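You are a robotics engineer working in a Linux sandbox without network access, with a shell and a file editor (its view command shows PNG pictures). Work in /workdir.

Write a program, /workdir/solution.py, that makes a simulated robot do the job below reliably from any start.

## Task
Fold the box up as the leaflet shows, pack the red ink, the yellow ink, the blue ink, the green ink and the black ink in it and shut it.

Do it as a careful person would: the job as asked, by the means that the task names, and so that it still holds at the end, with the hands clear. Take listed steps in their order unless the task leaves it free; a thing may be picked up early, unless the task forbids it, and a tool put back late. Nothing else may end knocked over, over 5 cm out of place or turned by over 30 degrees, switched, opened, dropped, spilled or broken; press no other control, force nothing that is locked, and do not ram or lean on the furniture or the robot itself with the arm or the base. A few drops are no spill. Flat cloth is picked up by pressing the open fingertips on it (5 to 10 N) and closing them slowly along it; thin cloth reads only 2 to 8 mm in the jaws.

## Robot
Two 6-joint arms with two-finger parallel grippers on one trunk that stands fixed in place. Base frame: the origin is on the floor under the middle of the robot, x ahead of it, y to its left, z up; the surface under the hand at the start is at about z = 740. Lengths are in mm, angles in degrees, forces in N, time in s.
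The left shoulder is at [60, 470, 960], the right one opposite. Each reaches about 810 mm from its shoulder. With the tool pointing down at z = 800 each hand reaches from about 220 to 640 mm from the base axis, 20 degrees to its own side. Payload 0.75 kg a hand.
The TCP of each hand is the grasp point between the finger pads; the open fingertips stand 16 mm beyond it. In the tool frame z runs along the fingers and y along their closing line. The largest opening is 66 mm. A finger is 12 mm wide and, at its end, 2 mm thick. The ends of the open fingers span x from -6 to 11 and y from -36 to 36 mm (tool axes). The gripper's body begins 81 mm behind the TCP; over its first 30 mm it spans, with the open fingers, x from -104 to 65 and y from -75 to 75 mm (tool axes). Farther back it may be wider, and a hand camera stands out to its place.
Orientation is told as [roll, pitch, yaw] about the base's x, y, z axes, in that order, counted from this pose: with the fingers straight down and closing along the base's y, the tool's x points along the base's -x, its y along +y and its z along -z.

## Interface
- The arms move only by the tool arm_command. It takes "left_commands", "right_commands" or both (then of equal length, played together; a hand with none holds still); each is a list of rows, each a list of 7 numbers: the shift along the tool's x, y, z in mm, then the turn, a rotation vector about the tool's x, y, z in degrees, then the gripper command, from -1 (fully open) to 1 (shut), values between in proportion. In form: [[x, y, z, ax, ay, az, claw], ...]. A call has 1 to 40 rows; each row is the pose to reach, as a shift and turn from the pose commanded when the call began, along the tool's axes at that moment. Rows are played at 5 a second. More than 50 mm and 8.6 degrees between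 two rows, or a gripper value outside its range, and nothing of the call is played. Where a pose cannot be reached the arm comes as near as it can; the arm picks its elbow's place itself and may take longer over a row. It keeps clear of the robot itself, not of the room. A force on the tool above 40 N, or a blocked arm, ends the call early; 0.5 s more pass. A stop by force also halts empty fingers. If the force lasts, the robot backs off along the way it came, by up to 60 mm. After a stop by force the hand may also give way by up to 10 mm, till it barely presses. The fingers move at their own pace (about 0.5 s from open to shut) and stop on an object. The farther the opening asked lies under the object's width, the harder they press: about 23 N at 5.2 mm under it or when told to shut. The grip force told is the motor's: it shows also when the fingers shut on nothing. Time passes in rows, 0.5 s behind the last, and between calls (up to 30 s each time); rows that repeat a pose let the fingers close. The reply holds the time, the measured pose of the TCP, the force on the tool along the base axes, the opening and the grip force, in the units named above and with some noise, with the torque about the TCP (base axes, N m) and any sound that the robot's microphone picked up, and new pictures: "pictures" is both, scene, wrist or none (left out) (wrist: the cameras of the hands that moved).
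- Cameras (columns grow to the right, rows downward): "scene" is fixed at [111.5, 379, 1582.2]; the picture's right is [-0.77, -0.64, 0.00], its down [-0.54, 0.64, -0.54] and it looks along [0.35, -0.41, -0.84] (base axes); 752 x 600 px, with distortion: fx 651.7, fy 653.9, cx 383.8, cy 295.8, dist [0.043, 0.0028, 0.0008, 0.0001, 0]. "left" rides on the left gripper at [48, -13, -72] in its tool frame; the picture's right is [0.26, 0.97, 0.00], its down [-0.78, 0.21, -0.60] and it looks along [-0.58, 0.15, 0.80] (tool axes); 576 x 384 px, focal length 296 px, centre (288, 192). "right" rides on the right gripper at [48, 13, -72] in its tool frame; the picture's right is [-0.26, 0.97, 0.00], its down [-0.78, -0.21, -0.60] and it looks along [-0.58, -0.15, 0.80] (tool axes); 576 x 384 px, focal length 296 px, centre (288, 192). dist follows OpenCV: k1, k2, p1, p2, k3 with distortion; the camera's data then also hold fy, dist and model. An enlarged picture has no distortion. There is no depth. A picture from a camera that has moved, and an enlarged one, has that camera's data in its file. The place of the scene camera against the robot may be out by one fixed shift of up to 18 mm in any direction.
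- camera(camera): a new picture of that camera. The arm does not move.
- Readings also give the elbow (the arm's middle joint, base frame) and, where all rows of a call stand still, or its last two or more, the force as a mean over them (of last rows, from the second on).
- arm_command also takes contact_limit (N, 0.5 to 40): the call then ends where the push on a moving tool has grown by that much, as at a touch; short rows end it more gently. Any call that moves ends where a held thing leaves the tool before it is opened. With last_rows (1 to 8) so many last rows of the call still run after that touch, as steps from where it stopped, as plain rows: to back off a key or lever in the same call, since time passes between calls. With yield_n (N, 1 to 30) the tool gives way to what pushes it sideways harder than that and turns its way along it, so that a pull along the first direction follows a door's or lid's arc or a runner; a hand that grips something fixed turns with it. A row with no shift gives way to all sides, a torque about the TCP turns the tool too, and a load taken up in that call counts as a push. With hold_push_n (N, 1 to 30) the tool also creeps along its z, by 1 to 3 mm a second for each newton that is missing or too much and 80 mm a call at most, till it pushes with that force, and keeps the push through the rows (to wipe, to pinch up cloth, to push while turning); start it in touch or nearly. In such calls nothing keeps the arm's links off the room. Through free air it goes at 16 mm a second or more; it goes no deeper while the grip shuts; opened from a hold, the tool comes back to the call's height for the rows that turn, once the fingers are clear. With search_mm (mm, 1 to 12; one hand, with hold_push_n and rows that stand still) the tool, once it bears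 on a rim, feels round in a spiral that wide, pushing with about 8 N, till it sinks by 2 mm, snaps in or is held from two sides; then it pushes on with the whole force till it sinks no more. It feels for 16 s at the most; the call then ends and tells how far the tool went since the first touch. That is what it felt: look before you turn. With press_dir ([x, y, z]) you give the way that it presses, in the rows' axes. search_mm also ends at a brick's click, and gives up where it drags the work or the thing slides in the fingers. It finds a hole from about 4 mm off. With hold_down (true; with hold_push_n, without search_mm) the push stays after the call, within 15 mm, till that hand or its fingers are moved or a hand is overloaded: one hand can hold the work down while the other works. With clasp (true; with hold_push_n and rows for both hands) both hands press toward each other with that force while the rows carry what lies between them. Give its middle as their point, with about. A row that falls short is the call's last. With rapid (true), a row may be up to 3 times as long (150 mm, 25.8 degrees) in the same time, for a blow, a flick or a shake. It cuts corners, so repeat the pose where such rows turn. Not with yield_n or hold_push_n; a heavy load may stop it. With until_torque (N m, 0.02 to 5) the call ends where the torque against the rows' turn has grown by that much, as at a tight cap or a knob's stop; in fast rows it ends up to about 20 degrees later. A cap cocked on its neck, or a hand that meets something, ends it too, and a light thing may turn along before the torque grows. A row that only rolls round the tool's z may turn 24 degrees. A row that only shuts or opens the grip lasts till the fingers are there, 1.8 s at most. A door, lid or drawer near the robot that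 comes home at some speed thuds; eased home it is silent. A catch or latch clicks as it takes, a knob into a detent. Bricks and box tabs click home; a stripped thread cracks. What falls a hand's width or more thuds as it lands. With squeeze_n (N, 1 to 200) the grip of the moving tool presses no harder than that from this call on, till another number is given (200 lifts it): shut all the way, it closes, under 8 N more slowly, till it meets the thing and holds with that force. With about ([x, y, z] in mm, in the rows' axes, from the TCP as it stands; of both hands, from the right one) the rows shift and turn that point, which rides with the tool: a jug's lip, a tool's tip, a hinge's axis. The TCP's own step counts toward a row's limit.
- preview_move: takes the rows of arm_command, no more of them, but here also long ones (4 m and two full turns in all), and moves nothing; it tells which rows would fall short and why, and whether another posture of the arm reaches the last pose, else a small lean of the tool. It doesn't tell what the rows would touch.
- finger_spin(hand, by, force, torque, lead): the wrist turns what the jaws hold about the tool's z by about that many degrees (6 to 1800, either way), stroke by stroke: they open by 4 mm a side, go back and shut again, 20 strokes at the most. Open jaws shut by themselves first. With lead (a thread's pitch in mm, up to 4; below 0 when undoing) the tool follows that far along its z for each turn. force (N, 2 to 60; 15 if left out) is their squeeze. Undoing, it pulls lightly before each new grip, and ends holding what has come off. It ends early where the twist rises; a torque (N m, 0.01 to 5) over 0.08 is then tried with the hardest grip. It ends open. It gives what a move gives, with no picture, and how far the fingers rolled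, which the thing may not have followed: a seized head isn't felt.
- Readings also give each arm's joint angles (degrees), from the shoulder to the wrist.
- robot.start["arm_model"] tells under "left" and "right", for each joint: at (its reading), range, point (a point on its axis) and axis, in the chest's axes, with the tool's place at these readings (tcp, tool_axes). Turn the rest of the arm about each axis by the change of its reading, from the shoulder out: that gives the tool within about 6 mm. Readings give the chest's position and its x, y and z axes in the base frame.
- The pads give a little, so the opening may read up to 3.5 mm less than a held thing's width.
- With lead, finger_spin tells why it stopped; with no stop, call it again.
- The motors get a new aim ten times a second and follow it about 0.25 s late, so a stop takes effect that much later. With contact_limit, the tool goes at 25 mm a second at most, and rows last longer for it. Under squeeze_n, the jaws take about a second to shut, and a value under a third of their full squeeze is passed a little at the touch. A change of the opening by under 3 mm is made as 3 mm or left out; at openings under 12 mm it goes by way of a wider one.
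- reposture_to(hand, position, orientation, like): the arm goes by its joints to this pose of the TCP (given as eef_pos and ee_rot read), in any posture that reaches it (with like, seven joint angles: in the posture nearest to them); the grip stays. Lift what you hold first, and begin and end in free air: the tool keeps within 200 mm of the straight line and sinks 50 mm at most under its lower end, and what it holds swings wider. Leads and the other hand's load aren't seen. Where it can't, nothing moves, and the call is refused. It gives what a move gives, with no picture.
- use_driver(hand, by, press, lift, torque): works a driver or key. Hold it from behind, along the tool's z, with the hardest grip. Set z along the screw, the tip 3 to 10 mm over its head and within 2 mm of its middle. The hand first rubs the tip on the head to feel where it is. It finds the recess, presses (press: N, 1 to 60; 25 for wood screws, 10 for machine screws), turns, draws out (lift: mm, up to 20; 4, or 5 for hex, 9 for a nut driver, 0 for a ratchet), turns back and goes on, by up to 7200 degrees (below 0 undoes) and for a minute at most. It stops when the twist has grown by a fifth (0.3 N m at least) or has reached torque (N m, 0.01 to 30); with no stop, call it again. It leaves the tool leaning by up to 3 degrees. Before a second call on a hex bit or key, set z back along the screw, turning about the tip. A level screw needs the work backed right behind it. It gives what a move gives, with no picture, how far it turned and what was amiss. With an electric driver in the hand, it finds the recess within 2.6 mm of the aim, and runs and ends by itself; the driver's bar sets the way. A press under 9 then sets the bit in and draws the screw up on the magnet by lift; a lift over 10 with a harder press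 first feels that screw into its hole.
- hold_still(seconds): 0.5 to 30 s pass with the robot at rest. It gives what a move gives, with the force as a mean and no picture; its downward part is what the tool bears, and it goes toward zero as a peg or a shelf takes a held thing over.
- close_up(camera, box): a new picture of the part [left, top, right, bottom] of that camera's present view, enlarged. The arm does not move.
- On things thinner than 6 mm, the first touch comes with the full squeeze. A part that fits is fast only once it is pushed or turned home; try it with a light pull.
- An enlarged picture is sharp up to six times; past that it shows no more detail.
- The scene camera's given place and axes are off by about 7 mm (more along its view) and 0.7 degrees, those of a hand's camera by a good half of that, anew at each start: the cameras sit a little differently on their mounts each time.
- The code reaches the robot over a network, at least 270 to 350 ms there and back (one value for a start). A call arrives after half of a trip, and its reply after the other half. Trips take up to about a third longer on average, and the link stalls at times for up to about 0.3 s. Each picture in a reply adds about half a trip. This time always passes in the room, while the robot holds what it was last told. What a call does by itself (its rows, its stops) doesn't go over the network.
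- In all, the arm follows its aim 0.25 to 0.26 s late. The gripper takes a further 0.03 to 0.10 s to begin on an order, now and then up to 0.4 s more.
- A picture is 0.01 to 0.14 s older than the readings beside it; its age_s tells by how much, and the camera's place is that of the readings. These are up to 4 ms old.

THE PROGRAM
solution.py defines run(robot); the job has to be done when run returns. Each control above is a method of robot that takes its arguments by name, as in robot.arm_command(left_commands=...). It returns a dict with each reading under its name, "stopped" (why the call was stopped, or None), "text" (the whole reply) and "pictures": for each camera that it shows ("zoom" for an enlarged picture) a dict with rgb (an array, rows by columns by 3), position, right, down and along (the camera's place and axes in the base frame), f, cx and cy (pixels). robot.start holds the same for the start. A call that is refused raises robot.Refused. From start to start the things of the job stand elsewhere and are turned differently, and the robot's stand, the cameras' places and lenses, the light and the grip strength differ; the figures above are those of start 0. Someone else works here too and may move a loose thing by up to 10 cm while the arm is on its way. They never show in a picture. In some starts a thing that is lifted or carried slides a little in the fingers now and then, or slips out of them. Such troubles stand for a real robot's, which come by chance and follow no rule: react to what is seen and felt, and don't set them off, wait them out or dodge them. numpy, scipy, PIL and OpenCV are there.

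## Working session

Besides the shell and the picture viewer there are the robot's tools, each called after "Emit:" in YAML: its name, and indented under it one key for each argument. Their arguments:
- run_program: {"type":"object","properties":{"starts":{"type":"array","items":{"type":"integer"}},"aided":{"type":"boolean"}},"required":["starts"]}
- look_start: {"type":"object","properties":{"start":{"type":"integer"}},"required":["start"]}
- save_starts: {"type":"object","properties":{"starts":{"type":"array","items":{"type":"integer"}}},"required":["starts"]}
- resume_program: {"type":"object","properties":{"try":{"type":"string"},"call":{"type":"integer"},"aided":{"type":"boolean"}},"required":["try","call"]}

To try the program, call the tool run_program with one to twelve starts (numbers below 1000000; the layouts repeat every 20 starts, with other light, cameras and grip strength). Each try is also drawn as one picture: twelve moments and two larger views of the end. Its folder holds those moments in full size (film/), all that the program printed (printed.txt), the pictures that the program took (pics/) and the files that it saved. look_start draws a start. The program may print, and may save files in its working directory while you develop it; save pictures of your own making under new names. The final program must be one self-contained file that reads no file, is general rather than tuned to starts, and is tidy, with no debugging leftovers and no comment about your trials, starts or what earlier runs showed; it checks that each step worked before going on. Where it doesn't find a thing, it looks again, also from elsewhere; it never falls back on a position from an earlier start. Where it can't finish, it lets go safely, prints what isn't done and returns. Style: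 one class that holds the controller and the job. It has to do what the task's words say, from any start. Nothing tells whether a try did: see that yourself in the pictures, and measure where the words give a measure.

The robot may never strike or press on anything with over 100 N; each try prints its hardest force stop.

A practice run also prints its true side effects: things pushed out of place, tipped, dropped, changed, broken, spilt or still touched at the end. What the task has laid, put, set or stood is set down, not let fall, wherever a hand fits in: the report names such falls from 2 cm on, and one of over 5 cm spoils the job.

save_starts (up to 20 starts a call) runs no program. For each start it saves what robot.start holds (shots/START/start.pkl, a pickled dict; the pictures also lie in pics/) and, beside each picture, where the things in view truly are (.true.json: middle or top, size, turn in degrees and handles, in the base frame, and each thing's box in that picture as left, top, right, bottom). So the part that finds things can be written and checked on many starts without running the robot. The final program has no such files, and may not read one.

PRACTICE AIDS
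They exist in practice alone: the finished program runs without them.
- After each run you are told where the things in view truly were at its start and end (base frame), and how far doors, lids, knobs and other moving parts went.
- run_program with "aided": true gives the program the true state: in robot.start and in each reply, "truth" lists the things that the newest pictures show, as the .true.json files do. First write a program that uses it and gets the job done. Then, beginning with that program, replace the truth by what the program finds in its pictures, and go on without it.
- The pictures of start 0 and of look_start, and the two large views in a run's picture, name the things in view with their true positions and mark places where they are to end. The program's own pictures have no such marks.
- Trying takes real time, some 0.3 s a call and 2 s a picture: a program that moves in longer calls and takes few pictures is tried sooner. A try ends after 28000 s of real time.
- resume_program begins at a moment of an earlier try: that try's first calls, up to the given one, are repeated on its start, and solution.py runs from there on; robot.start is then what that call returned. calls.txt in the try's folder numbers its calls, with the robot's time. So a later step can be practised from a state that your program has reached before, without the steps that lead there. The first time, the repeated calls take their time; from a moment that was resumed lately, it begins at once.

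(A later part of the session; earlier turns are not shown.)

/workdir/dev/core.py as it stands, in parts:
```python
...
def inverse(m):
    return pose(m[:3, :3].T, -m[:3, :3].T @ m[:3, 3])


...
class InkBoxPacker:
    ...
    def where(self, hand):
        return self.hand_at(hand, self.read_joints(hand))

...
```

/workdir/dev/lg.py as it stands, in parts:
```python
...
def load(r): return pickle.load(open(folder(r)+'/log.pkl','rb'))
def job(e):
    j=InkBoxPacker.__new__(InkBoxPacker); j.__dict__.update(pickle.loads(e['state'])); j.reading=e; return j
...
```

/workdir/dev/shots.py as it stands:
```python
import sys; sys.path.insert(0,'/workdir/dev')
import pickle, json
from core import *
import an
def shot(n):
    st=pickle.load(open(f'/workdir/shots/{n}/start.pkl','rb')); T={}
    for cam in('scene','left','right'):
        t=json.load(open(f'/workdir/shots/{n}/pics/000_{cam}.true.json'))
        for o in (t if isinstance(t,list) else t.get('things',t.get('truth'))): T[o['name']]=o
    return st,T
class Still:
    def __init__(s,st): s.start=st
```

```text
Stopped: could not roll the front wall in till it clicks. Not done: roll the front wall in till it clicks; raise the back wall; fold the near wing in; fold the far wing in; fold the flap; pack the red ink; pack the yellow ink; pack the blue ink; pack the green ink; pack the black ink; shut the lid.
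END t1328 720

start 77: the program ran to its end; ended at 1528 s after 811 calls; force stops 1, the hardest at 42 N; side effects: none; picture: runs/056_start77/film.png
truly, at the start (base frame, mm): box middle [410.0, -250.0, 741.0], turned 166.0 degrees; red ink middle [515.0, 45.0, 750.0], turned -5.0 degrees; box inside top [409.0, -251.0, 743.0], turned 166.0 degrees; yellow ink middle [382.0, 56.0, 750.0], turned -14.0 degrees; blue ink middle [594.0, -146.0, 750.0], turned -88.0 degrees; green ink middle [302.0, -16.0, 750.0], turned 153.0 degrees; black ink middle [537.0, -29.0, 750.0], turned -56.0 degrees; box back wall middle [387.0, -343.0, 741.0], turned to -0.0 degrees (shut 90.0, open 0.0); box right back ear middle [275.0, -315.0, 741.0], turned to 0.0 degrees (shut 90.0, open 0.0); box right side middle [297.0, -222.0, 741.0], turned to 0.0 degrees (shut 90.0, open 0.0); box lid middle [365.0, -431.0, 741.0], turned to -0.0 degrees (shut 90.0, open 0.0); box right lid wing middle [262.0, -408.0, 741.0], turned to 0.0 degrees (shut 90.0, open 0.0); box right front ear middle [321.0, -128.0, 741.0], turned to -0.0 degrees (shut 90.0, open 0.0); box inner wall middle [446.0, -104.0, 741.0], turned to 0.0 degrees (shut 90.0, open 0.0); box front wall middle [433.0, -157.0, 741.0], turned to -0.0 degrees (shut 90.0, open 0.0); box left back ear middle [499.0, -370.0, 741.0], turned to 0.0 degrees (shut 90.0, open 0.0)
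truly, at the end (base frame, mm): box middle [367.0, -75.0, 741.0], turned -179.0 degrees; box back wall middle [368.0, -148.0, 766.0], turned to 87.5 degrees (shut 90.0, open 0.0); box right back ear middle [303.0, -145.0, 766.0], turned to 89.4 degrees (shut 90.0, open 0.0); box lid middle [367.0, -82.0, 787.0], turned to 94.4 degrees (shut 90.0, open 0.0); box right lid wing middle [279.0, -81.0, 769.0], turned to 87.8 degrees (shut 90.0, open 0.0); box right side middle [275.0, -76.0, 766.0], turned to 89.6 degrees (shut 90.0, open 0.0); box left side middle [459.0, -74.0, 766.0], turned to 89.6 degrees (shut 90.0, open 0.0); box leaflet middle [734.0, -310.0, 873.0], turned -90.0 degrees
truly, parts that move: box back wall turns from 90 (shut) to 0 (open) degrees: -0 at the start, -0.7 to 90.5 on the way, 87.5 at the end; box right back ear turns from 90 (shut) to 0 (open) degrees: 0 at the start, -0.1 to 142.6 on the way, 89.4 at the end; box right side turns from 90 (shut) to 0 (open) degrees: 0 at the start, 0 to 134.1 on the way, 89.6 at the end; box lid turns from 90 (shut) to 0 (open) degrees: -0 at the start, -9.4 to 94.5 on the way, 94.4 at the end; box right lid wing turns from 90 (shut) to 0 (open) degrees: 0 at the start, -0.1 to 144.7 on the way, 87.8 at the end; box right front ear turns from 90 (shut) to 0 (open) degrees: -0 at the start, -0.3 to 142.9 on the way, 89.6 at the end; box inner wall turns from 90 (shut) to 0 (open) degrees: 0 at the start, -0.5 to 121 on the way, 102.6 at the end; box front wall turns from 90 (shut) to 0 (open) degrees: -0 at the start, -0.1 to 90.6 on the way, 89.6 at the end
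 8.2 [479.5  67.5 747.2] [ 324.1 -110.   750.2] [ 0.2 -0.2 -0.9]
   666 inks red[483  64]e7 blue[ 600 -159]e11 black[564   4]e8
   668 took [-120 -144    5] F [ 4 -4  4]  d(1 -2 -0) op41/22
   679 inks red[ 323 -107]e1
   682 see q0.86 (366 -79 180)  e(-2 -0 0)  | 
   682 packed red 1.2928926694505345
== 682 t1300 pack the yellow ink
   682 carry yellow left 7.8 [381.3  53.4 747.2] [ 408.3 -107.6  750.2] [ 0.2 -0.4 -0.9]
   687 inks yellow[386  50]e6 blue[ 602 -156]e11
   689 took [ -22 -128    8] F [ 3 -3  4]  d(2 0 -0) op41/22
   700 inks yellow[ 407 -108]e3 blue[ 597 -152]e5 black[561   8]e4
   703 see q0.97 (366 -80 180)  e(-2 1 0)  | 
   703 packed yellow 1.4980447012384046
== 703 t1332 pack the blue ink
   703 carry blue right 5.0 [ 597.4 -152.4  747.2] [323.9 -54.3 750.2] [ 0.3  0.2 -0.9]
   709 inks blue[ 596 -152]e4
   711 took [-231   72    6] F [2 1 6]  d(2 -1 -0) op41/22
   722 inks yellow[ 408 -106]e4 blue[323 -54]e4 green[287  50]e5
   725 see q0.96 (366 -80 180)  e(-2 0 0)  | 
   725 packed blue 1.0161709342173293
== 725 t1374 pack the green ink
   725 carry green right 6.2 [287.5  49.9 747.2] [408.6 -53.5 750.2] [ 0.1  0.2 -1. ]
   730 inks green[290  48]e5
   732 took [  74 -127    6] F [2 4 6]  d(2 -0 -0) op41/22
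   743 inks green[408 -53]e3 black[561   9]e5
   746 see q0.98 (367 -80 180)  e(-2 0 0)  | 
   746 packed green 0.6798017900441186
== 746 t1405 pack the black ink
   746 carry black left -0.6 [561.5   8.9 747.2] [365.7 -81.1 750.2] [ 0.4 -0.3 -0.9]
   752 inks black[562   4]e8
   754 took [-198  -81    7] F [ 13 -12   3]  d(2 -0 -0) op41/22
   765 inks red[ 323 -106]e3 yellow[ 408 -107]e4 blue[324 -55]e4 green[408 -53]e4 black[362 -84]e4
   768 see q0.96 (366 -80 180)  e(-2 1 0)  | 
   768 packed black 3.8720900286781044
== 768 t1445 shut the lid
   777 see q0.94 (367 -80 180)  e(-2 0 0)  | 
   780 up [ -4  86 100] F [7 6 4] bw=89 lid=6 d(2 1 -0) op58/0
   781 ajar [-2 52 53] F [5 4 7] lid=62 fbe=90 d(2 2 -0) op62/1
   785 see q0.86 (366 -82 180)  e(-2 0 0)  | 
   786 at flap [ -4 -70  97] F [ 6 -8  4] nbe=90 d(2 -0 1) op50/0
   787 bent [ -3 -52  76] F [  6 -11   4] lid=69 flap=118 d(2 -0 1) op50/0
   788 tuck 70 [ -4 -52  69] F [-1  0  3] lid=72 d(2 -0 1) op50/0
   789 tuck 79 [ -3 -56  56] F [-1 -1  2] bw=86 lid=81 d(2 -0 1) op50/0
   790 off [  -2 -105   87] F [-5  6 -6] flap=93 d(1 -0 1) op50/0
   791 down [-1 50 29] F [3 2 9] lid=94 flap=86 d(1 -1 1) op66/3
   799 see q0.89 (367 -81 180) lid:93 e(-2 1 -1)  | 
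END t1528 811

start 67: the program ran to its end; ended at 1286 s after 672 calls; force stops 0; side effects: none; picture: runs/056_start67/film.png
truly, at the start (base frame, mm): box middle [391.0, -185.0, 741.0], turned -165.0 degrees; red ink middle [510.0, 48.0, 750.0], turned -94.0 degrees; box inside top [392.0, -186.0, 743.0], turned -165.0 degrees; yellow ink middle [519.0, 167.0, 750.0], turned 17.0 degrees; blue ink middle [447.0, 61.0, 750.0], turned 88.0 degrees; green ink middle [654.0, 96.0, 750.0], turned -165.0 degrees; black ink middle [309.0, 82.0, 750.0], turned 43.0 degrees; box right front ear middle [254.0, -121.0, 741.0], turned to -0.0 degrees (shut 90.0, open 0.0); box front wall middle [366.0, -92.0, 741.0], turned to -0.0 degrees (shut 90.0, open 0.0); box right side middle [280.0, -215.0, 741.0], turned to 0.0 degrees (shut 90.0, open 0.0); box wall top middle [358.0, -66.0, 741.0], turned to -0.0 degrees (shut 90.0, open 0.0); box inner wall middle [351.0, -40.0, 741.0], turned to 0.0 degrees (shut 90.0, open 0.0); box right back ear middle [305.0, -307.0, 741.0], turned to 0.0 degrees (shut 90.0, open 0.0); box back wall middle [417.0, -277.0, 741.0], turned to -0.0 degrees (shut 90.0, open 0.0); box left front ear middle [477.0, -60.0, 741.0], turned to -0.0 degrees (shut 90.0, open 0.0); box left side middle [503.0, -154.0, 741.0], turned to 0.0 degrees (shut 90.0, open 0.0)
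truly, at the end (base frame, mm): box middle [336.0, -116.0, 741.0], turned -176.0 degrees; red ink middle [510.0, 48.0, 750.0], turned -94.0 degrees; box inside top [336.0, -117.0, 743.0], turned -176.0 degrees; yellow ink middle [519.0, 167.0, 750.0], turned 17.0 degrees; blue ink middle [447.0, 61.0, 750.0], turned 88.0 degrees; green ink middle [654.0, 96.0, 750.0], turned -165.0 degrees; black ink middle [309.0, 82.0, 750.0], turned 43.0 degrees; box lid flap middle [356.0, -387.0, 742.0], turned to 0.1 degrees (shut 90.0, open 0.0); box lid middle [349.0, -302.0, 742.0], turned to 0.0 degrees (shut 90.0, open 0.0); box right lid wing middle [245.0, -312.0, 742.0], turned to 0.5 degrees (shut 90.0, open 0.0); box left lid wing middle [455.0, -297.0, 742.0], turned to 0.9 degrees (shut 90.0, open 0.0); box right back ear middle [273.0, -192.0, 769.0], turned to 82.9 degrees (shut 90.0, open 0.0); box back wall middle [343.0, -211.0, 741.0], turned to 0.0 degrees (shut 90.0, open 0.0); box left back ear middle [409.0, -182.0, 769.0], turned to 83.8 degrees (shut 90.0, open 0.0); box right side middle [241.0, -122.0, 765.0], turned to 80.8 degrees (shut 90.0, open 0.0); box left side middle [431.0, -109.0, 765.0], turned to 82.4 degrees (shut 90.0, open 0.0)
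truly, parts that move: box right front ear turns from 90 (shut) to 0 (open) degrees: -0 at the start, -2.3 to 142.2 on the way, 83.7 at the end; box front wall turns from 90 (shut) to 0 (open) degrees: -0 at the start, -0.1 to 90.8 on the way, 51.8 at the end; box right side turns from 90 (shut) to 0 (open) degrees: 0 at the start, 0 to 135.5 on the way, 80.8 at the end; box wall top turns from 90 (shut) to 0 (open) degrees: -0 at the start, -0.3 to 24 on the way, 10 at the end; box inner wall turns from 90 (shut) to 0 (open) degrees: 0 at the start, -0.1 to 131.6 on the way, 77.6 at the end; box right back ear turns from 90 (shut) to 0 (open) degrees: 0 at the start, -2.3 to 142.4 on the way, 82.9 at the end; box back wall turns from 90 (shut) to 0 (open) degrees: -0 at the start, -0.7 to 0.4 on the way, 0 at the end; box left front ear turns from 90 (shut) to 0 (open) degrees: -0 at the start, -6.8 to 143.1 on the way, 84.3 at the end
 wt=13 iw=96 d(-0 -0 -0) op41/1
   517 pinched [ 50 -55  10] F [-3  6 -7] nfe=90 wt=16 iw=125 ffe=90 d(-0 -4 -1) op34/17
   528 VISION q0.77 (337 -113 181) fw:44 wt:72 iw:10 e(1 0 0) fw-8 wt+66 iw-63 | nfe=84 fw=51 ns=81 wt=7 iw=73
== 528 t1030 roll the front wall in till it clicks
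   535 VISION q0.77 (338 -114 181)  e(-0 1 0) wt+64 iw-63 | ffe=84
   545 VISION q0.75 (338 -115 181)  e(0 3 0) nfe-81 wt+66 iw-64 | 
   547 rolled [ 49 -66  28] F [ 4 -7 10] nfe=90 fw=90 ns=85 wt=20 iw=119 d(-0 -3 -0) op41/1
   551 pinched [ 50 -56   4] F [-5 10 -8] wt=13 iw=128 ffe=90 d(1 -6 -1) op32/21
   562 VISION q0.75 (338 -132 182) fw:44 wt:73 iw:15 e(0 -1 1) nfe-79 fw-7 wt+63 iw-61 | nfe=84 fw=51 ns=81 wt=10 iw=76
== 562 t1090 roll the front wall in till it clicks
   569 VISION q0.75 (338 -134 182)  e(0 1 1) nfe-79 wt+62 iw-62 | ffe=84
   579 VISION q0.75 (341 -102 182)  e(-1 2 0) nfe-82 wt+62 iw-60 | 
   581 rolled [ 48 -69  22] F [ 5 -8  7] nfe=90 fw=90 ns=87 wt=21 iw=129 fs=87 d(1 -2 -0) op41/2
   585 pinched [ 49 -53  11] F [-1  4 -6] fw=86 wt=11 iw=112 ffe=89 d(0 -8 -1) op41/19
   595 VISION q0.79 (340 -114 183) fw:45 wt:71 iw:18 e(1 -0 1) nfe-80 fw-6 wt+61 iw-59 | nfe=84 fw=52 ns=81 iw=76 fs=82
== 595 t1149 roll the front wall in till it clicks
   602 VISION q0.77 (341 -115 183)  e(0 1 1) nfe-81 wt+59 iw-60 | ffe=84
   611 VISION q0.79 (341 -116 183)  e(0 2 1) nfe-81 wt+58 iw-60 | 
   613 rolled [ 50 -68  24] F [ 4 -7  7] nfe=90 fw=90 ns=86 wt=22 iw=125 fs=86 d(-0 -2 -1) op41/1
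   617 pinched [ 49 -54  10] F [-2  6 -5] fw=87 wt=11 iw=116 d(-1 -8 -1) op40/20
   627 VISION q0.77 (341 -127 183) fw:46 wt:69 iw:20 e(0 -1 0) nfe-79 fw-6 wt+58 iw-57 | nfe=84 fw=52 ns=81 iw=76 fs=82
== 627 t1202 roll the front wall in till it clicks
   634 VISION q0.79 (342 -129 183)  e(-1 1 0) nfe-79 wt+57 iw-57 | 
   644 VISION q0.79 (340 -103 184)  e(-1 1 1) nfe-78 wt+57 iw-56 | 
   646 rolled [ 49 -70  21] F [ 4 -8  6] nfe=90 fw=90 ns=88 wt=21 iw=132 fs=88 d(1 -2 -1) op41/1
   650 pinched [ 47 -54  10] F [ 0 -2 -5] ns=84 wt=13 iw=118 d(0 -9 -1) op38/20
   660 VISION q0.78 (341 -115 184) fw:45 wt:66 iw:25 e(0 -1 0) nfe-77 fw-7 wt+56 iw-53 | nfe=84 fw=52 ns=81 wt=10 iw=78 fs=82
Stopped: could not roll the front wall in till it clicks. Not done: roll the front wall in till it clicks; raise the back wall; fold the near wing in; fold the far wing in; fold the flap; pack the red ink; pack the yellow ink; pack the blue ink; pack the green ink; pack the black ink; shut the lid.
END t1286 672

start 63: the program ran to its end; ended at 1454 s after 767 calls; force stops 0; side effects: none; picture: runs/056_start63/film.png
truly, at the start (base frame, mm): box middle [431.0, -184.0, 741.0], turned -163.0 degrees; red ink middle [371.0, 74.0, 750.0], turned 139.0 degrees; box inside top [432.0, -186.0, 743.0], turned -163.0 degrees; yellow ink middle [386.0, 175.0, 750.0], turned -137.0 degrees; blue ink middle [466.0, 150.0, 750.0], turned -139.0 degrees; green ink middle [492.0, 45.0, 750.0], turned -49.0 degrees; black ink middle [607.0, 144.0, 750.0], turned 89.0 degrees; box inner wall middle [387.0, -40.0, 741.0], turned to 0.0 degrees (shut 90.0, open 0.0); box right side middle [321.0, -218.0, 741.0], turned to 0.0 degrees (shut 90.0, open 0.0); box right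 front ear middle [292.0, -124.0, 741.0], turned to -0.0 degrees (shut 90.0, open 0.0); box wall top middle [395.0, -66.0, 741.0], turned to -0.0 degrees (shut 90.0, open 0.0); box front wall middle [403.0, -92.0, 741.0], turned to -0.0 degrees (shut 90.0, open 0.0); box right back ear middle [349.0, -309.0, 741.0], turned to 0.0 degrees (shut 90.0, open 0.0); box back wall middle [459.0, -276.0, 741.0], turned to -0.0 degrees (shut 90.0, open 0.0); box left front ear middle [513.0, -57.0, 741.0], turned to -0.0 degrees (shut 90.0, open 0.0); box left side middle [542.0, -150.0, 741.0], turned to 0.0 degrees (shut 90.0, open 0.0)
truly, at the end (base frame, mm): box middle [343.0, -105.0, 741.0], turned -170.0 degrees; red ink middle [371.0, 74.0, 750.0], turned 139.0 degrees; box inside top [343.0, -106.0, 743.0], turned -170.0 degrees; yellow ink middle [386.0, 175.0, 750.0], turned -137.0 degrees; blue ink middle [466.0, 150.0, 750.0], turned -139.0 degrees; green ink middle [492.0, 56.0, 750.0], turned -48.0 degrees; black ink middle [607.0, 144.0, 750.0], turned 89.0 degrees; box lid flap middle [391.0, -370.0, 771.0], turned to 1.3 degrees (shut 90.0, open 0.0); box right lid wing middle [273.0, -308.0, 758.0], turned to 0.5 degrees (shut 90.0, open 0.0); box lid middle [376.0, -287.0, 757.0], turned to 1.6 degrees (shut 90.0, open 0.0); box left lid wing middle [480.0, -271.0, 758.0], turned to 1.1 degrees (shut 90.0, open 0.0); box right back ear middle [289.0, -188.0, 769.0], turned to 81.1 degrees (shut 90.0, open 0.0); box back wall middle [360.0, -199.0, 744.0], turned to 7.0 degrees (shut 90.0, open 0.0); box left back ear middle [423.0, -163.0, 769.0], turned to 82.4 degrees (shut 90.0, open 0.0); box right side middle [250.0, -121.0, 765.0], turned to 83.0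 degrees (shut 90.0, open 0.0); box left side middle [436.0, -88.0, 765.0], turned to 82.3 degrees (shut 90.0, open 0.0)
truly, parts that move: box inner wall turns from 90 (shut) to 0 (open) degrees: 0 at the start, -0.2 to 134 on the way, 79 at the end; box right side turns from 90 (shut) to 0 (open) degrees: 0 at the start, 0 to 139.1 on the way, 83 at the end; box right front ear turns from 90 (shut) to 0 (open) degrees: -0 at the start, -9.4 to 140.8 on the way, 82.8 at the end; box wall top turns from 90 (shut) to 0 (open) degrees: -0 at the start, -0.4 to 26.7 on the way, 8.2 at the end; box front wall turns from 90 (shut) to 0 (open) degrees: -0 at the start, -0.2 to 90.4 on the way, 45.6 at the end; box right back ear turns from 90 (shut) to 0 (open) degrees: 0 at the start, -9.4 to 140.8 on the way, 81.1 at the end; box back wall turns from 90 (shut) to 0 (open) degrees: -0 at the start, -1 to 26.5 on the way, 7 at the end; box left front ear turns from 90 (shut) to 0 (open) degrees: -0 at the start, -6.8 to 143.1 on the way, 84.3 at the end
t+64 fw-13 bw-7 | 
   623 VISION q0.73 (326 -91 185)  e(-2 -1 -1) iw-57 nfe+10 wt+65 fw-14 bw-7 | 
   625 rolled [ 46 -74  21] F [ 4 -9  6] iw=133 ns=89 nfe=90 wt=22 fw=90 fs=89 d(2 1 1) op41/2
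   629 pinched [ 45 -61   6] F [-4 11 -6] iw=127 wt=25 bw=4 d(1 -6 2) op27/28
   640 VISION q0.35 (334 -85 181) fw:96 wt:29 iw:25 e(-12 6 -5) iw-87 nfe+14 wt+22 fw+50 nbe-81 bw-15 ffe+26 fs-21 lid-12 | iw=111 ns=84 wt=6 fw=46 bw=15 ffe=90 lid=12 tilt 30
Trying to roll the front wall in till it clicks: the box is not seen well enough
== 640 t1197 find the box again
   659 VISION q0.66 (321 -99 188) fw:35 wt:71 iw:20 ns:81 nfe:90 nbe:81 fs:84 ffe:81 fbe:83 e(-2 -0 -0) iw-58 nfe+7 wt+63 fw-11 bw-7 | iw=78 nfe=83 bw=7 ffe=84 fs=82 lid=0
   661 inks red[368  75]e4 green[488  55]e2 black[605 141]e3
== 661 t1234 roll the front wall in till it clicks
   669 VISION q0.59 (321 -98 187)  e(-1 -1 -1) iw-55 wt+61 fw-15 bw-7 | 
   680 VISION q0.82 (338 -100 187)  e(-1 -2 -1) iw-53 wt+62 fw-14 bw-6 | 
   682 rolled [ 47 -74  21] F [ 4 -9  7] iw=134 ns=89 nfe=90 wt=22 fw=90 fs=89 d(0 1 1) op41/2
   686 pinched [ 48 -60   4] F [-3  6 -7] iw=126 ns=86 wt=26 d(0 -6 1) op27/31
   697 VISION q0.30 (348 -90 182) fw:69 wt:69 iw:25 e(-13 5 -6) iw-87 nfe+19 wt+62 fw+24 nbe-77 bw-15 ffe+18 fs-16 lid-13 | iw=111 ns=84 wt=6 fw=45 bw=15 ffe=90 fs=83 lid=13 tilt 31
Trying to roll the front wall in till it clicks: the box is not seen well enough
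== 697 t1310 find the box again
   716 VISION q0.72 (334 -102 190) fw:36 wt:61 iw:31 ns:80 nfe:91 nbe:81 fs:83 ffe:98 fbe:82 e(-2 -1 -0) iw-48 nfe+8 wt+53 fw-9 bw-8 ffe+14 | iw=79 nfe=83 bw=8 ffe=84 lid=2
   718 inks red[368  74]e3 green[488  55]e2 black[605 141]e3
== 718 t1348 roll the front wall in till it clicks
   726 VISION q0.69 (334 -100 190)  e(-2 -3 -0) iw-47 wt+52 bw-8 | 
   736 VISION q0.77 (336 -100 190)  e(-2 -2 -0) iw-44 wt+53 bw-8 ffe+14 | 
Trying to roll the front wall in till it clicks: the box has moved
== 736 t1389 find the box again
   755 VISION q0.74 (338 -106 190) fw:36 wt:60 iw:33 ns:80 nfe:90 nbe:82 fs:83 ffe:88 fbe:82 e(-1 -1 -0) iw-46 nfe+8 wt+52 fw-10 bw-7 | 
   757 inks red[368  74]e4 green[488  55]e2 black[605 141]e3
Stopped: could not roll the front wall in till it clicks. Not done: roll the front wall in till it clicks; raise the back wall; fold the near wing in; fold the far wing in; fold the flap; pack the red ink; pack the yellow ink; pack the blue ink; pack the green ink; pack the black ink; shut the lid.
END t1454 767

start 75: the program ran to its end; ended at 1341 s after 700 calls; force stops 0; side effects: none; picture: runs/056_start75/film.png
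truly, at the start (base frame, mm): box middle [321.0, -247.0, 741.0], turned -179.0 degrees; red ink middle [316.0, -28.0, 750.0], turned 17.0 degrees; box inside top [321.0, -249.0, 743.0], turned -179.0 degrees; yellow ink middle [436.0, -38.0, 750.0], turned 168.0 degrees; blue ink middle [494.0, 78.0, 750.0], turned 151.0 degrees; green ink middle [304.0, 57.0, 750.0], turned -156.0 degrees; black ink middle [544.0, -52.0, 750.0], turned 92.0 degrees; box left side middle [437.0, -246.0, 741.0], turned to 0.0 degrees (shut 90.0, open 0.0); box back wall middle [322.0, -343.0, 741.0], turned to -0.0 degrees (shut 90.0, open 0.0); box left back ear middle [438.0, -341.0, 741.0], turned to 0.0 degrees (shut 90.0, open 0.0); box inner wall middle [319.0, -97.0, 741.0], turned to 0.0 degrees (shut 90.0, open 0.0); box front wall middle [320.0, -151.0, 741.0], turned to -0.0 degrees (shut 90.0, open 0.0); box left front ear middle [435.0, -148.0, 741.0], turned to -0.0 degrees (shut 90.0, open 0.0); box wall top middle [320.0, -124.0, 741.0], turned to -0.0 degrees (shut 90.0, open 0.0); box lid middle [323.0, -433.0, 741.0], turned to -0.0 degrees (shut 90.0, open 0.0); box right side middle [205.0, -249.0, 741.0], turned to 0.0 degrees (shut 90.0, open 0.0)
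truly, at the end (base frame, mm): box middle [361.0, -75.0, 741.0], turned 180.0 degrees; box inside top [361.0, -77.0, 743.0], turned 180.0 degrees; box back wall middle [360.0, -148.0, 766.0], turned to 87.5 degrees (shut 90.0, open 0.0); box right back ear middle [296.0, -143.0, 766.0], turned to 89.4 degrees (shut 90.0, open 0.0); box leaflet middle [653.0, -307.0, 873.0], turned -91.0 degrees; box lid middle [361.0, -82.0, 787.0], turned to 94.3 degrees (shut 90.0, open 0.0); box right lid wing middle [273.0, -79.0, 769.0], turned to 87.8 degrees (shut 90.0, open 0.0); box right side middle [269.0, -75.0, 766.0], turned to 89.6 degrees (shut 90.0, open 0.0); box left lid wing middle [448.0, -80.0, 769.0], turned to 87.8 degrees (shut 90.0, open 0.0); box left side middle [452.0, -76.0, 766.0], turned to 89.6 degrees (shut 90.0, open 0.0)
truly, parts that move: box left side turns from 90 (shut) to 0 (open) degrees: 0 at the start, 0 to 137.6 on the way, 89.6 at the end; box back wall turns from 90 (shut) to 0 (open) degrees: -0 at the start, -0.7 to 90.5 on the way, 87.5 at the end; box left back ear turns from 90 (shut) to 0 (open) degrees: 0 at the start, -6.3 to 142.9 on the way, 89.4 at the end; box inner wall turns from 90 (shut) to 0 (open) degrees: 0 at the start, 0 to 109 on the way, 97.3 at the end; box front wall turns from 90 (shut) to 0 (open) degrees: -0 at the start, -0.2 to 90.5 on the way, 89.5 at the end; box left front ear turns from 90 (shut) to 0 (open) degrees: -0 at the start, -6.4 to 140.9 on the way, 89.6 at the end; box wall top turns from 90 (shut) to 0 (open) degrees: -0 at the start, -0.3 to 97.4 on the way, 81.8 at the end; box lid turns from 90 (shut) to 0 (open) degrees: -0 at the start, -10.3 to 94.4 on the way, 94.3 at the end
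ed left 8.2 [383.   52.2 747.1] [ 321.8 -108.5  750.1] [ 0.2 -0.3 -0.9]
   555 inks red[383  54]e1 yellow[436 107]e2 black[564   1]e5
   557 took [ -19 -135    5] F [ 2 -2  4]  d(-1 1 -0) op41/29
   568 inks red[ 322 -107]e1
   571 see q0.94 (364 -80 180)  e(1 -1 0)  | 
   571 packed red 1.4392127509851056
== 571 t1114 pack the yellow ink
   571 carry yellow left 7.8 [435.7 107.4 747.1] [ 406.3 -108.   750.1] [ 0.2 -0.4 -0.9]
   576 inks yellow[436 105]e3 blue[503  72]e6 black[566  -3]e8
   578 took [ -71 -185    6] F [ 6 -5  4]  d(-1 1 -0) op40/29
   589 inks yellow[ 405 -107]e2 black[562   4]e3
   592 see q0.96 (364 -79 180)  e(0 -1 0)  | 
   592 packed yellow 1.0001751218252193
== 592 t1147 pack the blue ink
   592 carry blue left 8.0 [503.1  71.9 747.1] [321.6 -53.3 750.1] [ 0.1 -0.1 -1. ]
   597 inks blue[501  74]e3 black[563  -1]e5
   599 took [-137 -155    4] F [ 3 -5  6]  d(-0 1 -0) op40/29
   610 inks red[ 322 -107]e1 blue[322 -53]e0
   613 see q0.94 (364 -80 180)  e(0 -0 0)  | 
   613 packed blue 0.3243601629141031
== 613 t1179 pack the green ink
   613 carry green right 6.2 [308.   55.7 747.1] [406.3 -53.2 750.1] [ 0.  0. -1.]
   619 inks green[312  55]e3
   621 took [  52 -135    7] F [4 8 5]  d(-0 0 -0) op41/29
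   632 inks blue[323 -52]e2 green[407 -54]e2
   635 see q0.95 (365 -79 180)  e(-0 -1 0)  | 
   635 packed green 1.647323224409476
== 635 t1219 pack the black ink
   635 carry black left -0.2 [563.4  -1.1 747.1] [365.5 -79.8 750.1] [ 0.4 -0.3 -0.9]
   641 inks black[563  -1]e4
   643 took [-197  -77    7] F [ 9 -8  5]  d(0 1 -0) op41/29
   654 inks red[ 322 -106]e3 yellow[ 407 -105]e3 blue[323 -52]e2 green[408 -53]e3 black[365 -81]e3
   657 see q0.95 (364 -79 180)  e(1 -1 0)  | 
   657 packed black 0.9515940853260618
== 657 t1259 shut the lid
   666 see q0.96 (364 -78 180)  e(1 -1 0)  | 
   669 up [ 1 86 99] F [8 5 4] bw=89 lid=6 d(-1 1 -0) op60/0
   670 ajar [ 1 53 53] F [6 5 7] fbe=90 lid=61 d(-1 1 -0) op64/1
   674 see q0.86 (364 -80 180)  e(0 -0 0)  | nbe=90
   675 at flap [  0 -72  95] F [ 5 -7  3]  d(-0 0 -0) op50/0
   676 bent [  1 -52  76] F [  5 -10   4] flap=120 d(-0 0 -0) op49/0
   677 tuck 70 [ -1 -52  69] F [-1  1  3] lid=68 d(-0 0 -0) op50/0
   678 tuck 79 [  1 -57  56] F [ 0 -1  3] bw=86 lid=80 flap=114 d(-1 0 -0) op50/0
   679 off [   2 -103   89] F [-5  7 -5] flap=92 d(-1 -1 -0) op50/0
   680 down [ 2 51 29] F [ 4  4 10] lid=93 flap=87 d(-1 -1 -0) op64/2
   688 see q0.90 (365 -78 180) lid:96 e(1 -0 -0)  | 
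END t1341 700
```

```bash
cd /workdir/dev; for s in 60 62 66 68 71 72 74 78 77 67 63 75; do echo "#### $s"; /workdir/pr 56_$s | sed -n '/raise the front/,/raise the back/p' | awk '/roll the front/{n++} n<2' | grep -v ' down \| in \[\| see .*  e(\|popped\|wiped' | cut -c1-120; done
```

```text
#### 60
== 295 t584 raise the front wall
   346 pried [96  1 29] F [25  8  6] fw=4 wt=13 iw=13 d(-2 1 0) 
   349 under [102   1   2] F [21 10  5]  d(-2 1 0) 
   ! 350 ['stopped in row 10 (right hand): the force on the tool passed its limit at 41 N (the readings are from after t
Trying to raise the front wall: stopped in row 10 (right hand): the force on the tool passed its limit at 41 N (the read
== 350 t682 find the box again
   368 see q0.94 (353 -197 179) ns:82 nfe:83 nbe:83 fs:82 ffe:85 fbe:84 e(2 -1 -1)  | 
   370 inks blue[459 154]e2 green[453 231]e4 black[615 193]e3
== 370 t717 raise the front wall
   419 pried [95  0 30] F [29 10  7] fw=3 wt=14 iw=14 d(-2 1 1) 
   422 under [101  -1   2] F [23  9  4]  d(-2 1 1) 
   ! 423 ['stopped in row 10 (right hand): the force on the tool passed its limit at 40 N (the readings are from after t
Trying to raise the front wall: stopped in row 10 (right hand): the force on the tool passed its limit at 40 N (the read
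== 423 t807 find the box again
   441 see q0.94 (351 -197 179) ns:82 nfe:82 nbe:84 fs:82 ffe:84 fbe:84 e(2 -1 -1)  | 
   443 inks blue[459 154]e2 green[453 231]e4 black[615 193]e3
== 443 t843 raise the front wall
   462 pried [94  2 31] F [28 10  5] fw=4 wt=13 iw=13 d(-2 1 -0) 
   465 under [101   3   2] F [13  6  6]  d(-2 1 -0) 
   ! 466 ['stopped in row 10 (right hand): the force on the tool passed its limit at 40 N (the readings are from after t
Trying to raise the front wall: stopped in row 10 (right hand): the force on the tool passed its limit at 40 N (the read
== 466 t890 find the box again
   484 see q0.95 (355 -207 178) ns:82 nfe:82 nbe:83 fs:82 ffe:85 fbe:84 e(2 -1 -0)  | 
   486 inks blue[459 154]e3 green[453 231]e4 black[615 193]e3
== 486 t926 raise the front wall
   535 pried [94  1 30] F [28 11  5] wt=14 iw=14 d(-1 2 0) 
   538 under [102   2   1] F [21 10  5]  d(-1 2 0) 
   ! 539 ['stopped in row 11 (right hand): the force on the tool passed its limit at 40 N (the readings are from after t
Trying to raise the front wall: stopped in row 11 (right hand): the force on the tool passed its limit at 40 N (the read
== 539 t1016 find the box again
   557 see q0.94 (353 -204 178) ns:82 nfe:83 nbe:82 fs:82 ffe:85 fbe:82 e(2 -1 -0)  | 
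   559 inks blue[459 154]e3 green[453 231]e4 black[615 193]e3
== 559 t1051 raise the front wall
   608 pried [94  0 30] F [29 10  5] wt=16 iw=14 d(-2 1 1) 
   611 under [101   0   1] F [19  9  5]  d(-2 2 1) 
   612 top [ 7  2 73] F [16  8  2] nfe=88 fw=81 wt=10 iw=5 d(-2 2 -0) 
   618 see q0.91 (350 -189 179) fw:46 e(1 -1 -1)  | fw=47 wt=6 iw=1
== 618 t1156 crease the front wall's top
   640 bent [ 46 -93  60] F [  7 -20  12] fw=62 wt=52 iw=9 d(-1 1 1) op16/0
   645 see q0.94 (341 -97 179) wt:29 e(1 -1 -1)  | fw=47 wt=29 iw=2
== 645 t1211 roll the front wall in till it clicks
   ! 649 ['heard: thud']
#### 62
== 317 t634 raise the front wall
   368 pried [92  1 30] F [28 11  6] wt=18 iw=18 d(1 1 -1) 
   371 under [97  3  2] F [17  9  2]  d(1 1 -1) 
   372 top [ 4  1 70] F [17  9  2] nfe=88 fw=82 wt=11 iw=10 ffe=88 d(1 -0 -1) 
   378 see q0.88 (349 -188 180) fw:47 e(-1 -0 0)  | fw=47 wt=7 iw=7 ffe=85
== 378 t751 crease the front wall's top
   400 bent [ 48 -89  62] F [  7 -19  13] fw=62 wt=47 iw=15 d(-1 0 -0) op15/0
   405 see q0.87 (340 -96 181) wt:30 e(0 -1 1)  | fw=47 wt=26 iw=7
== 405 t807 roll the front wall in till it clicks
   ! 410 ['heard: thud']
#### 66
== 282 t581 raise the front wall
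   333 pried [94  3 29] F [27  9  7] wt=16 iw=15 d(0 1 -2) 
   336 under [102   5   1] F [20 10  5]  d(0 1 -2) 
   337 top [ 7  3 72] F [16  8  2] fw=82 wt=10 nfe=88 iw=4 ffe=88 d(-1 2 -2) 
   343 see q0.93 (348 -190 179) fw:47 e(-0 0 0)  | fw=47 wt=6 iw=1 ffe=84
== 343 t691 crease the front wall's top
   366 bent [ 52 -90  63] F [ 10 -23  14] fw=62 ns=80 wt=53 iw=8 d(-2 0 -1) op15/0
   371 see q0.96 (340 -98 179) wt:31 e(1 -0 0)  | fw=47 wt=30 iw=1
== 371 t748 roll the front wall in till it clicks
   ! 375 ['heard: thud']
#### 68
== 286 t569 raise the front wall
   337 pried [93  1 29] F [28 10  6] iw=15 wt=15 d(0 0 -0) 
   340 under [100   1   0] F [18  8  6]  d(0 0 -0) 
   341 top [ 7  3 72] F [16  8  2] iw=4 wt=9 nfe=88 fw=82 ffe=88 d(-1 1 -1) 
   347 see q0.82 (348 -188 179) fw:46 e(-0 -0 0)  | iw=1 wt=5 fw=47 ffe=84
== 347 t680 crease the front wall's top
   369 bent [ 49 -90  61] F [ 11 -25  14] iw=7 wt=52 fw=63 d(-0 -1 -0) op15/0
   374 see q0.81 (342 -96 180) wt:29 e(-1 0 -0)  | iw=2 wt=29 fw=47
== 374 t733 roll the front wall in till it clicks
   ! 379 ['heard: thud']
#### 71
== 261 t528 raise the front wall
   312 pried [92  0 29] F [26  9  5] wt=18 iw=15 d(0 0 -0) 
   315 under [98  0  1] F [17  9  3]  d(0 0 -0) 
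   316 top [ 5 -1 71] F [15  7  2] nfe=88 fw=81 wt=11 iw=7 ffe=88 d(0 0 -0) 
   322 see q0.91 (350 -189 180) fw:46 e(-1 0 -0)  | fw=46 wt=7 iw=4 ffe=85
== 322 t641 crease the front wall's top
   344 bent [ 48 -91  62] F [ 10 -23  15] fw=59 wt=53 iw=11 d(-0 0 -1) op15/0
   349 see q0.95 (341 -100 181) wt:37 e(0 -0 -0) wt+8 | fw=47 wt=30 iw=4
== 349 t696 roll the front wall in till it clicks
   ! 353 ['heard: thud']
#### 72
== 314 t635 raise the front wall
   366 pried [92 -1 30] F [28 10  6] wt=18 iw=15 d(0 -0 -0) 
   369 under [98  1  1] F [19  9  3]  d(0 -0 -0) 
   370 top [ 6  1 72] F [17  8  2] nfe=88 fw=81 wt=12 iw=8 ffe=88 d(0 -0 -1) 
   376 see q0.90 (347 -187 180) fw:47 e(-0 1 1)  | fw=46 wt=8 iw=4 ffe=84
== 376 t753 crease the front wall's top
   398 bent [ 48 -89  62] F [  9 -22  12] fw=62 wt=49 iw=12 d(-1 -1 -0) op15/0
   403 see q0.96 (341 -96 179) wt:31 e(1 1 0)  | fw=47 wt=28 iw=4
== 403 t810 roll the front wall in till it clicks
   ! 408 ['heard: thud']
#### 74
== 388 t723 raise the front wall
   440 pried [93  2 29] F [28 10  6] wt=17 iw=15 d(-0 0 -1) 
   443 under [99  2  1] F [20 10  4]  d(-0 0 -1) 
   444 top [ 7  2 71] F [16  8  2] nfe=88 fw=81 wt=11 iw=6 ffe=88 d(-1 1 -1) 
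   450 see q0.90 (349 -189 180) fw:47 e(-0 -1 0)  | fw=46 wt=6 iw=2 ffe=85
== 450 t838 crease the front wall's top
   472 bent [ 49 -93  59] F [  7 -20  10] fw=64 wt=49 iw=11 ns=83 d(-1 1 -1) op15/0
   477 see q0.93 (342 -100 181) wt:30 e(-0 -1 -0)  | fw=46 wt=28 iw=2
== 477 t892 roll the front wall in till it clicks
   ! 482 ['heard: thud']
#### 78
== 283 t559 raise the front wall
   334 pried [96 -2 30] F [27  9  6] fw=3 wt=15 iw=14 d(-0 2 1) 
   337 under [103  -2   1] F [21  9  6]  d(-0 2 1) 
   ! 338 ['stopped in row 10 (right hand): the force on the tool passed its limit at 40 N (the readings are from after t
Trying to raise the front wall: stopped in row 10 (right hand): the force on the tool passed its limit at 40 N (the read
== 338 t653 find the box again
   356 see q0.86 (352 -200 179) ns:78 nfe:83 nbe:82 fs:82 ffe:83 fbe:84 e(1 -1 -0)  | 
   358 inks yellow[586  33]e1 green[411 163]e3
== 358 t687 raise the front wall
   407 pried [91  1 31] F [19  5  3] fw=12 wt=14 iw=10 d(-0 3 0) 
   410 under [102   0   1] F [18  7  5]  d(-0 3 0) 
   411 top [ 9  2 71] F [14  8  2] nfe=88 fw=83 wt=8 iw=4 ffe=88 d(-1 4 0) 
   417 see q0.90 (349 -192 179) fw:47 e(1 -1 -1)  | nfe=84 fw=47 wt=4 iw=1 ffe=84
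== 417 t788 crease the front wall's top
   439 bent [ 46 -93  61] F [  9 -24  15] fw=61 wt=54 iw=8 d(-0 1 1) op15/0
   444 see q0.88 (343 -104 180) wt:30 e(0 -3 -0)  | fw=47 wt=30 iw=2
== 444 t841 roll the front wall in till it clicks
   ! 448 ['heard: thud']
#### 77
== 319 t618 raise the front wall
   370 pried [95  0 30] F [25  9  5] iw=14 fw=4 wt=14 d(2 1 -0) 
   373 under [102   0   1] F [15  6  5]  d(2 1 -0) 
   ! 374 ['stopped in row 10 (right hand): the force on the tool passed its limit at 42 N (the readings are from after t
Trying to raise the front wall: stopped in row 10 (right hand): the force on the tool passed its limit at 42 N (the read
== 374 t714 find the box again
   392 see q0.87 (351 -198 179) ns:79 nfe:85 nbe:83 fs:83 ffe:85 fbe:83 e(-1 0 -0)  | 
   394 inks red[479  67]e2 yellow[381  53]e2 blue[ 595 -151]e2 green[286  48]e3 black[559   8]e3
== 394 t749 raise the front wall
   444 pried [91 -1 32] F [26 10  8] iw=18 wt=20 d(2 0 0) 
   447 under [97 -1  4] F [6 0 3]  d(2 0 0) 
   448 top [ 6  0 72] F [14  8  2] nfe=87 iw=10 fw=80 wt=13 ffe=88 d(1 0 0) 
   454 see q0.88 (348 -186 180) fw:46 e(-1 -0 -0)  | iw=7 fw=46 wt=8 ffe=84
== 454 t856 crease the front wall's top
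   476 bent [ 47 -91  62] F [  8 -22  14] iw=14 fw=63 wt=48 d(0 0 0) op15/0
   481 see q0.90 (341 -99 180) wt:31 e(-2 -0 0)  | iw=7 fw=46 wt=27
== 481 t909 roll the front wall in till it clicks
   ! 486 ['heard: thud']
#### 67
== 304 t599 raise the front wall
   355 pried [93  2 30] F [25  9  5] fw=3 wt=14 iw=14 d(-0 -0 -0) 
   358 under [101   1   1] F [21  8  6]  d(-0 1 -0) 
   359 top [ 5  6 72] F [12  7  2]  d(-2 2 -1) 
   365 VISION q0.91 (348 -189 179) fw:4 e(1 0 0) wt+15 iw-22 | iw=34
== 365 t711 raise the front wall
   372 VISION q0.88 (348 -189 179)  e(1 1 0) wt+16 iw-19 | 
   375 pried [81  8 33] F [15  7  3] fw=3 wt=5 iw=44 d(-1 -1 -0) 
   378 under [92  4  4] F [12  7  2]  d(-1 -1 -0) 
   379 top [ 4  0 73] F [16  7  3] fw=51 wt=14 iw=73 d(-1 -1 -0) 
   385 VISION q0.91 (348 -188 179) fw:28 e(1 1 0) wt+17 iw-21 | fw=27 wt=3 iw=42
== 385 t755 raise the front wall
   392 VISION q0.89 (348 -187 179)  e(1 0 0) wt+18 iw-19 | 
   394 under [93  4  3] F [8 4 2]  d(-1 -0 -0) 
   395 top [ 6  1 72] F [16  9  1] fw=66 wt=7 iw=57 d(-1 -0 -0) 
   401 VISION q0.85 (348 -187 179) fw:36 e(0 1 0) wt+17 iw-19 | fw=37 wt=3 iw=42
== 401 t786 crease the front wall's top
   413 VISION q0.79 (341 -98 179)  e(-1 1 0) wt+17 iw-17 | fw=33
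   421 VISION q0.81 (340 -95 179)  e(1 -1 0) wt+17 iw-16 | 
   423 bent [ 51 -91  62] F [  9 -22  14] fw=59 wt=9 iw=65 d(-1 1 -0) op15/0
   428 VISION q0.77 (341 -96 180) wt:45 e(1 -0 1) wt+41 iw-41 | fw=37 wt=3 iw=42
== 428 t840 roll the front wall in till it clicks
   ! 433 ['heard: thud']
   438 VISION q0.72 (343 -174 180)  e(-0 1 0) wt+39 iw-43 | 
#### 63
== 316 t596 raise the front wall
   367 pried [96 -1 28] F [28 10  4] iw=14 wt=14 d(-1 1 0) 
   370 under [101  -1   1] F [12  5  3]  d(-1 0 0) 
   371 top [ 7  7 70] F [14 10  1]  d(-3 2 -1) 
   377 VISION q0.94 (351 -189 180) fw:4 e(1 -1 -0) iw-22 wt+15 | iw=34
== 377 t704 raise the front wall
   384 VISION q0.93 (351 -189 179)  e(1 -1 -1) iw-19 wt+15 | 
   387 pried [83  8 32] F [16 10  1] iw=42 wt=6 fw=4 d(-1 -0 1) 
   390 under [94  1  1] F [14  9  3]  d(-1 -0 1) 
   391 top [ 5 -1 71] F [17  8  3] iw=76 wt=15 fw=49 d(-1 -0 1) 
   397 VISION q0.94 (351 -189 180) fw:28 e(1 -1 -0) iw-23 | iw=45 fw=26
== 397 t746 raise the front wall
   404 VISION q0.92 (351 -188 179)  e(1 -1 -1) iw-21 wt+17 | wt=4
   406 under [95  2  1] F [14  9  2]  d(-1 1 1) 
   407 top [ 6  0 70] F [17  9  2] iw=59 wt=8 fw=68 d(-1 1 1) 
   413 VISION q0.89 (351 -188 180) fw:38 e(1 -1 -0) iw-19 wt+16 | iw=45 wt=4 fw=38
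== 413 t776 crease the front wall's top
   425 VISION q0.84 (341 -98 180)  e(0 -1 -0) iw-17 wt+16 | fw=34
   433 VISION q0.88 (341 -98 180)  e(1 -1 -0) iw-18 wt+14 | 
   435 bent [ 49 -93  62] F [ 11 -27  17] iw=68 wt=9 fw=57 d(-1 1 0) op15/0
   440 VISION q0.87 (343 -97 180) wt:42 e(-0 -1 -1) iw-38 wt+38 | iw=45 wt=4 fw=38
== 440 t828 roll the front wall in till it clicks
   ! 444 ['heard: thud']
   450 VISION q0.78 (347 -153 180)  e(0 -1 -1) iw-37 wt+36 | 
#### 75
== 318 t620 raise the front wall
   369 pried [93  1 31] F [24  8  6] iw=15 wt=18 d(0 1 -0) 
   372 under [100   2   2] F [16  7  4]  d(0 1 -0) 
   373 top [ 7  1 73] F [15  9  2] iw=7 fw=81 ffe=88 wt=11 nfe=87 d(-1 1 -0) 
   379 see q0.93 (348 -188 180) fw:47 e(1 -0 0)  | iw=4 fw=46 ffe=83 wt=7
== 379 t731 crease the front wall's top
   401 bent [ 49 -92  62] F [  7 -22  14] iw=11 fw=61 wt=52 d(-1 1 -0) op15/0
   406 see q0.95 (341 -96 180) wt:31 e(0 -1 0)  | iw=4 fw=47 wt=29
== 406 t784 roll the front wall in till it clicks
   ! 410 ['heard: thud']
```

```bash
cd /workdir/dev; cat > t2.py <<'E'
from lg import *
K=['box front wall','box wall top','box inner wall','box right side','box left side','box right front ear','box left front ear','box right back ear','box left back ear','box back wall']
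for r,a,b in (('56_66',352,380),('56_63',440,448)):
    print(r)
    for e in load(r)[0]:
        if a<=e['n']<=b and e['call'] in('arm_command','hold_still'):
            j=job(e);T={x['name']:x for x in e.get('truth') or []}
            if 'box' in T: print(e['n'],(inverse(j.box)@j.where('right'))[:3,3],j.box[:3,:3].T@e['right_force'],round(e['right_opening'],1),round(e['right_finger_force']),T['box']['centre'],T['box']['tilt'],[round(T[k]['now']) if k in T else None for k in K],e['extra'])
E
python t2.py | cut -c1-200; python lg.py p 56_66 "[(360,371)]" 2 800
```

```text
56_66
352 [  2. -73.  90.] [-2. -1.  4.] 43.5 0 [338.0, -97.0, 741.0] 0 [42, 5, 1, 81, 82, 82, 83, 83, 84, None] []
353 [  2. -73.  89.] [-1. -1.  4.] 43.5 0 [338.0, -97.0, 741.0] 0 [42, 5, 1, 81, 82, 82, 83, 83, 84, None] []
357 [ -2. -71.  39.] [4. 5. 4.] 43.5 0 [338.0, -97.0, 741.0] 0 [42, 5, 1, 81, 82, 82, 83, 83, 84, None] []
358 [ -3. -71.  19.] [-6. -4. 19.] 40.9 0 [338.0, -97.0, 741.0] 0 [42, 5, 1, 81, 82, 82, 83, 83, 84, None] []
359 [ -2. -72.  19.] [-1.  6. 18.] 41.8 0 [338.0, -97.0, 741.0] 0 [42, 5, 1, 81, 82, 82, 83, 83, 84, None] []
360 [ -2. -72.  19.] [-4.  2. 16.] 41.5 0 [338.0, -97.0, 741.0] 0 [42, 5, 1, 81, 82, 82, 83, 83, 84, None] []
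361 [ -2. -72.  19.] [-4.  2. 15.] 41.5 0 [338.0, -97.0, 741.0] 0 [42, 5, 1, 81, 82, 82, 83, 83, 84, None] []
362 [ -2. -72.  19.] [-4.  2. 17.] 41.5 0 [338.0, -97.0, 741.0] 0 [42, 5, 1, 81, 82, 82, 83, 83, 84, None] []
365 [ -4. -71.  19.] [-3.  1. 16.] 41.5 0 [338.0, -97.0, 741.0] 0 [44, 6, 1, 81, 82, 82, 83, 83, 84, None] []
366 [ -4. -70.  18.] [-2.  5. 16.] 40.0 0 [338.0, -97.0, 741.0] 0 [62, 53, 8, 80, 81, 83, 83, 83, 84, None] []
367 [ -4. -70.  18.] [-2.  6. 17.] 39.7 0 [338.0, -97.0, 741.0] 0 [62, 55, 7, 80, 81, 83, 84, 83, 84, None] []
368 [ -4. -70.  19.] [-1.  6. 17.] 41.5 0 [338.0, -97.0, 741.0] 0 [47, 30, 2, 80, 81, 82, 84, 83, 84, None] []
369 [ -4. -70.  19.] [-1.  5. 18.] 41.8 0 [338.0, -97.0, 741.0] 0 [47, 30, 1, 80, 81, 82, 84, 83, 84, None] []
372 [ -4. -71.  19.] [-1.  5. 18.] 41.5 0 [338.0, -97.0, 741.0] 0 [47, 30, 1, 80, 81, 82, 84, 83, 84, None] []
373 [ -3. -71.  20.] [ 2.  1. -5.] 43.5 0 [337.0, -98.0, 742.0] 0 [47, 30, 1, 80, 81, 82, 84, 83, 84, None] []
374 [ -4. -72. 117.] [-0.  0. -6.] 43.5 0 [337.0, -96.0, 839.0] 1 [47, 30, 1, 80, 81, 82, 84, 83, 84, None] []
375 [  0.  18. 120.] [-6. -6. -5.] 0.0 21 [332.0, -175.0, 748.0] 3 [45, 30, 1, 80, 81, 82, 83, 83, 84, None] ['heard: thud']
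376 [-2. 20. 76.] [-1. -2.  2.] 0.0 21 [332.0, -175.0, 741.0] 0 [44, 30, 1, 80, 81, 82, 83, 83, 84, None] []
377 [-2. 20. 75.] [-1. -2.  4.] 0.0 21 [332.0, -175.0, 741.0] 0 [44, 30, 1, 80, 81, 82, 83, 83, 84, None] []
56_63
441 [ -0. -72.  19.] [ 1.  8. 19.] 41.3 0 [348.0, -96.0, 741.0] 0 [38, 4, 45, 81, 82, 82, 84, 82, 84, 0] []
442 [ -0. -72.  20.] [ 2.  1. -5.] 42.7 0 [348.0, -96.0, 742.0] 0 [38, 4, 45, 81, 82, 82, 84, 82, 84, 0] []
443 [  1. -71. 116.] [ 2.  0. -7.] 42.7 0 [347.0, -97.0, 839.0] 1 [38, 4, 45, 81, 82, 82, 84, 82, 84, -1] []
444 [ -3.  18. 119.] [-7. -7. -4.] 0.0 26 [353.0, -152.0, 742.0] 0 [36, 4, 44, 81, 82, 82, 84, 82, 84, -1] ['heard: thud']
445 [-3. 20. 74.] [-2. -1.  4.] 0.0 26 [353.0, -152.0, 742.0] 0 [36, 4, 44, 81, 82, 82, 84, 82, 84, -1] []
446 [-3. 20. 73.] [-1. -0.  3.] 0.0 26 [353.0, -152.0, 742.0] 0 [36, 4, 44, 81, 82, 82, 84, 82, 84, -1] []
```

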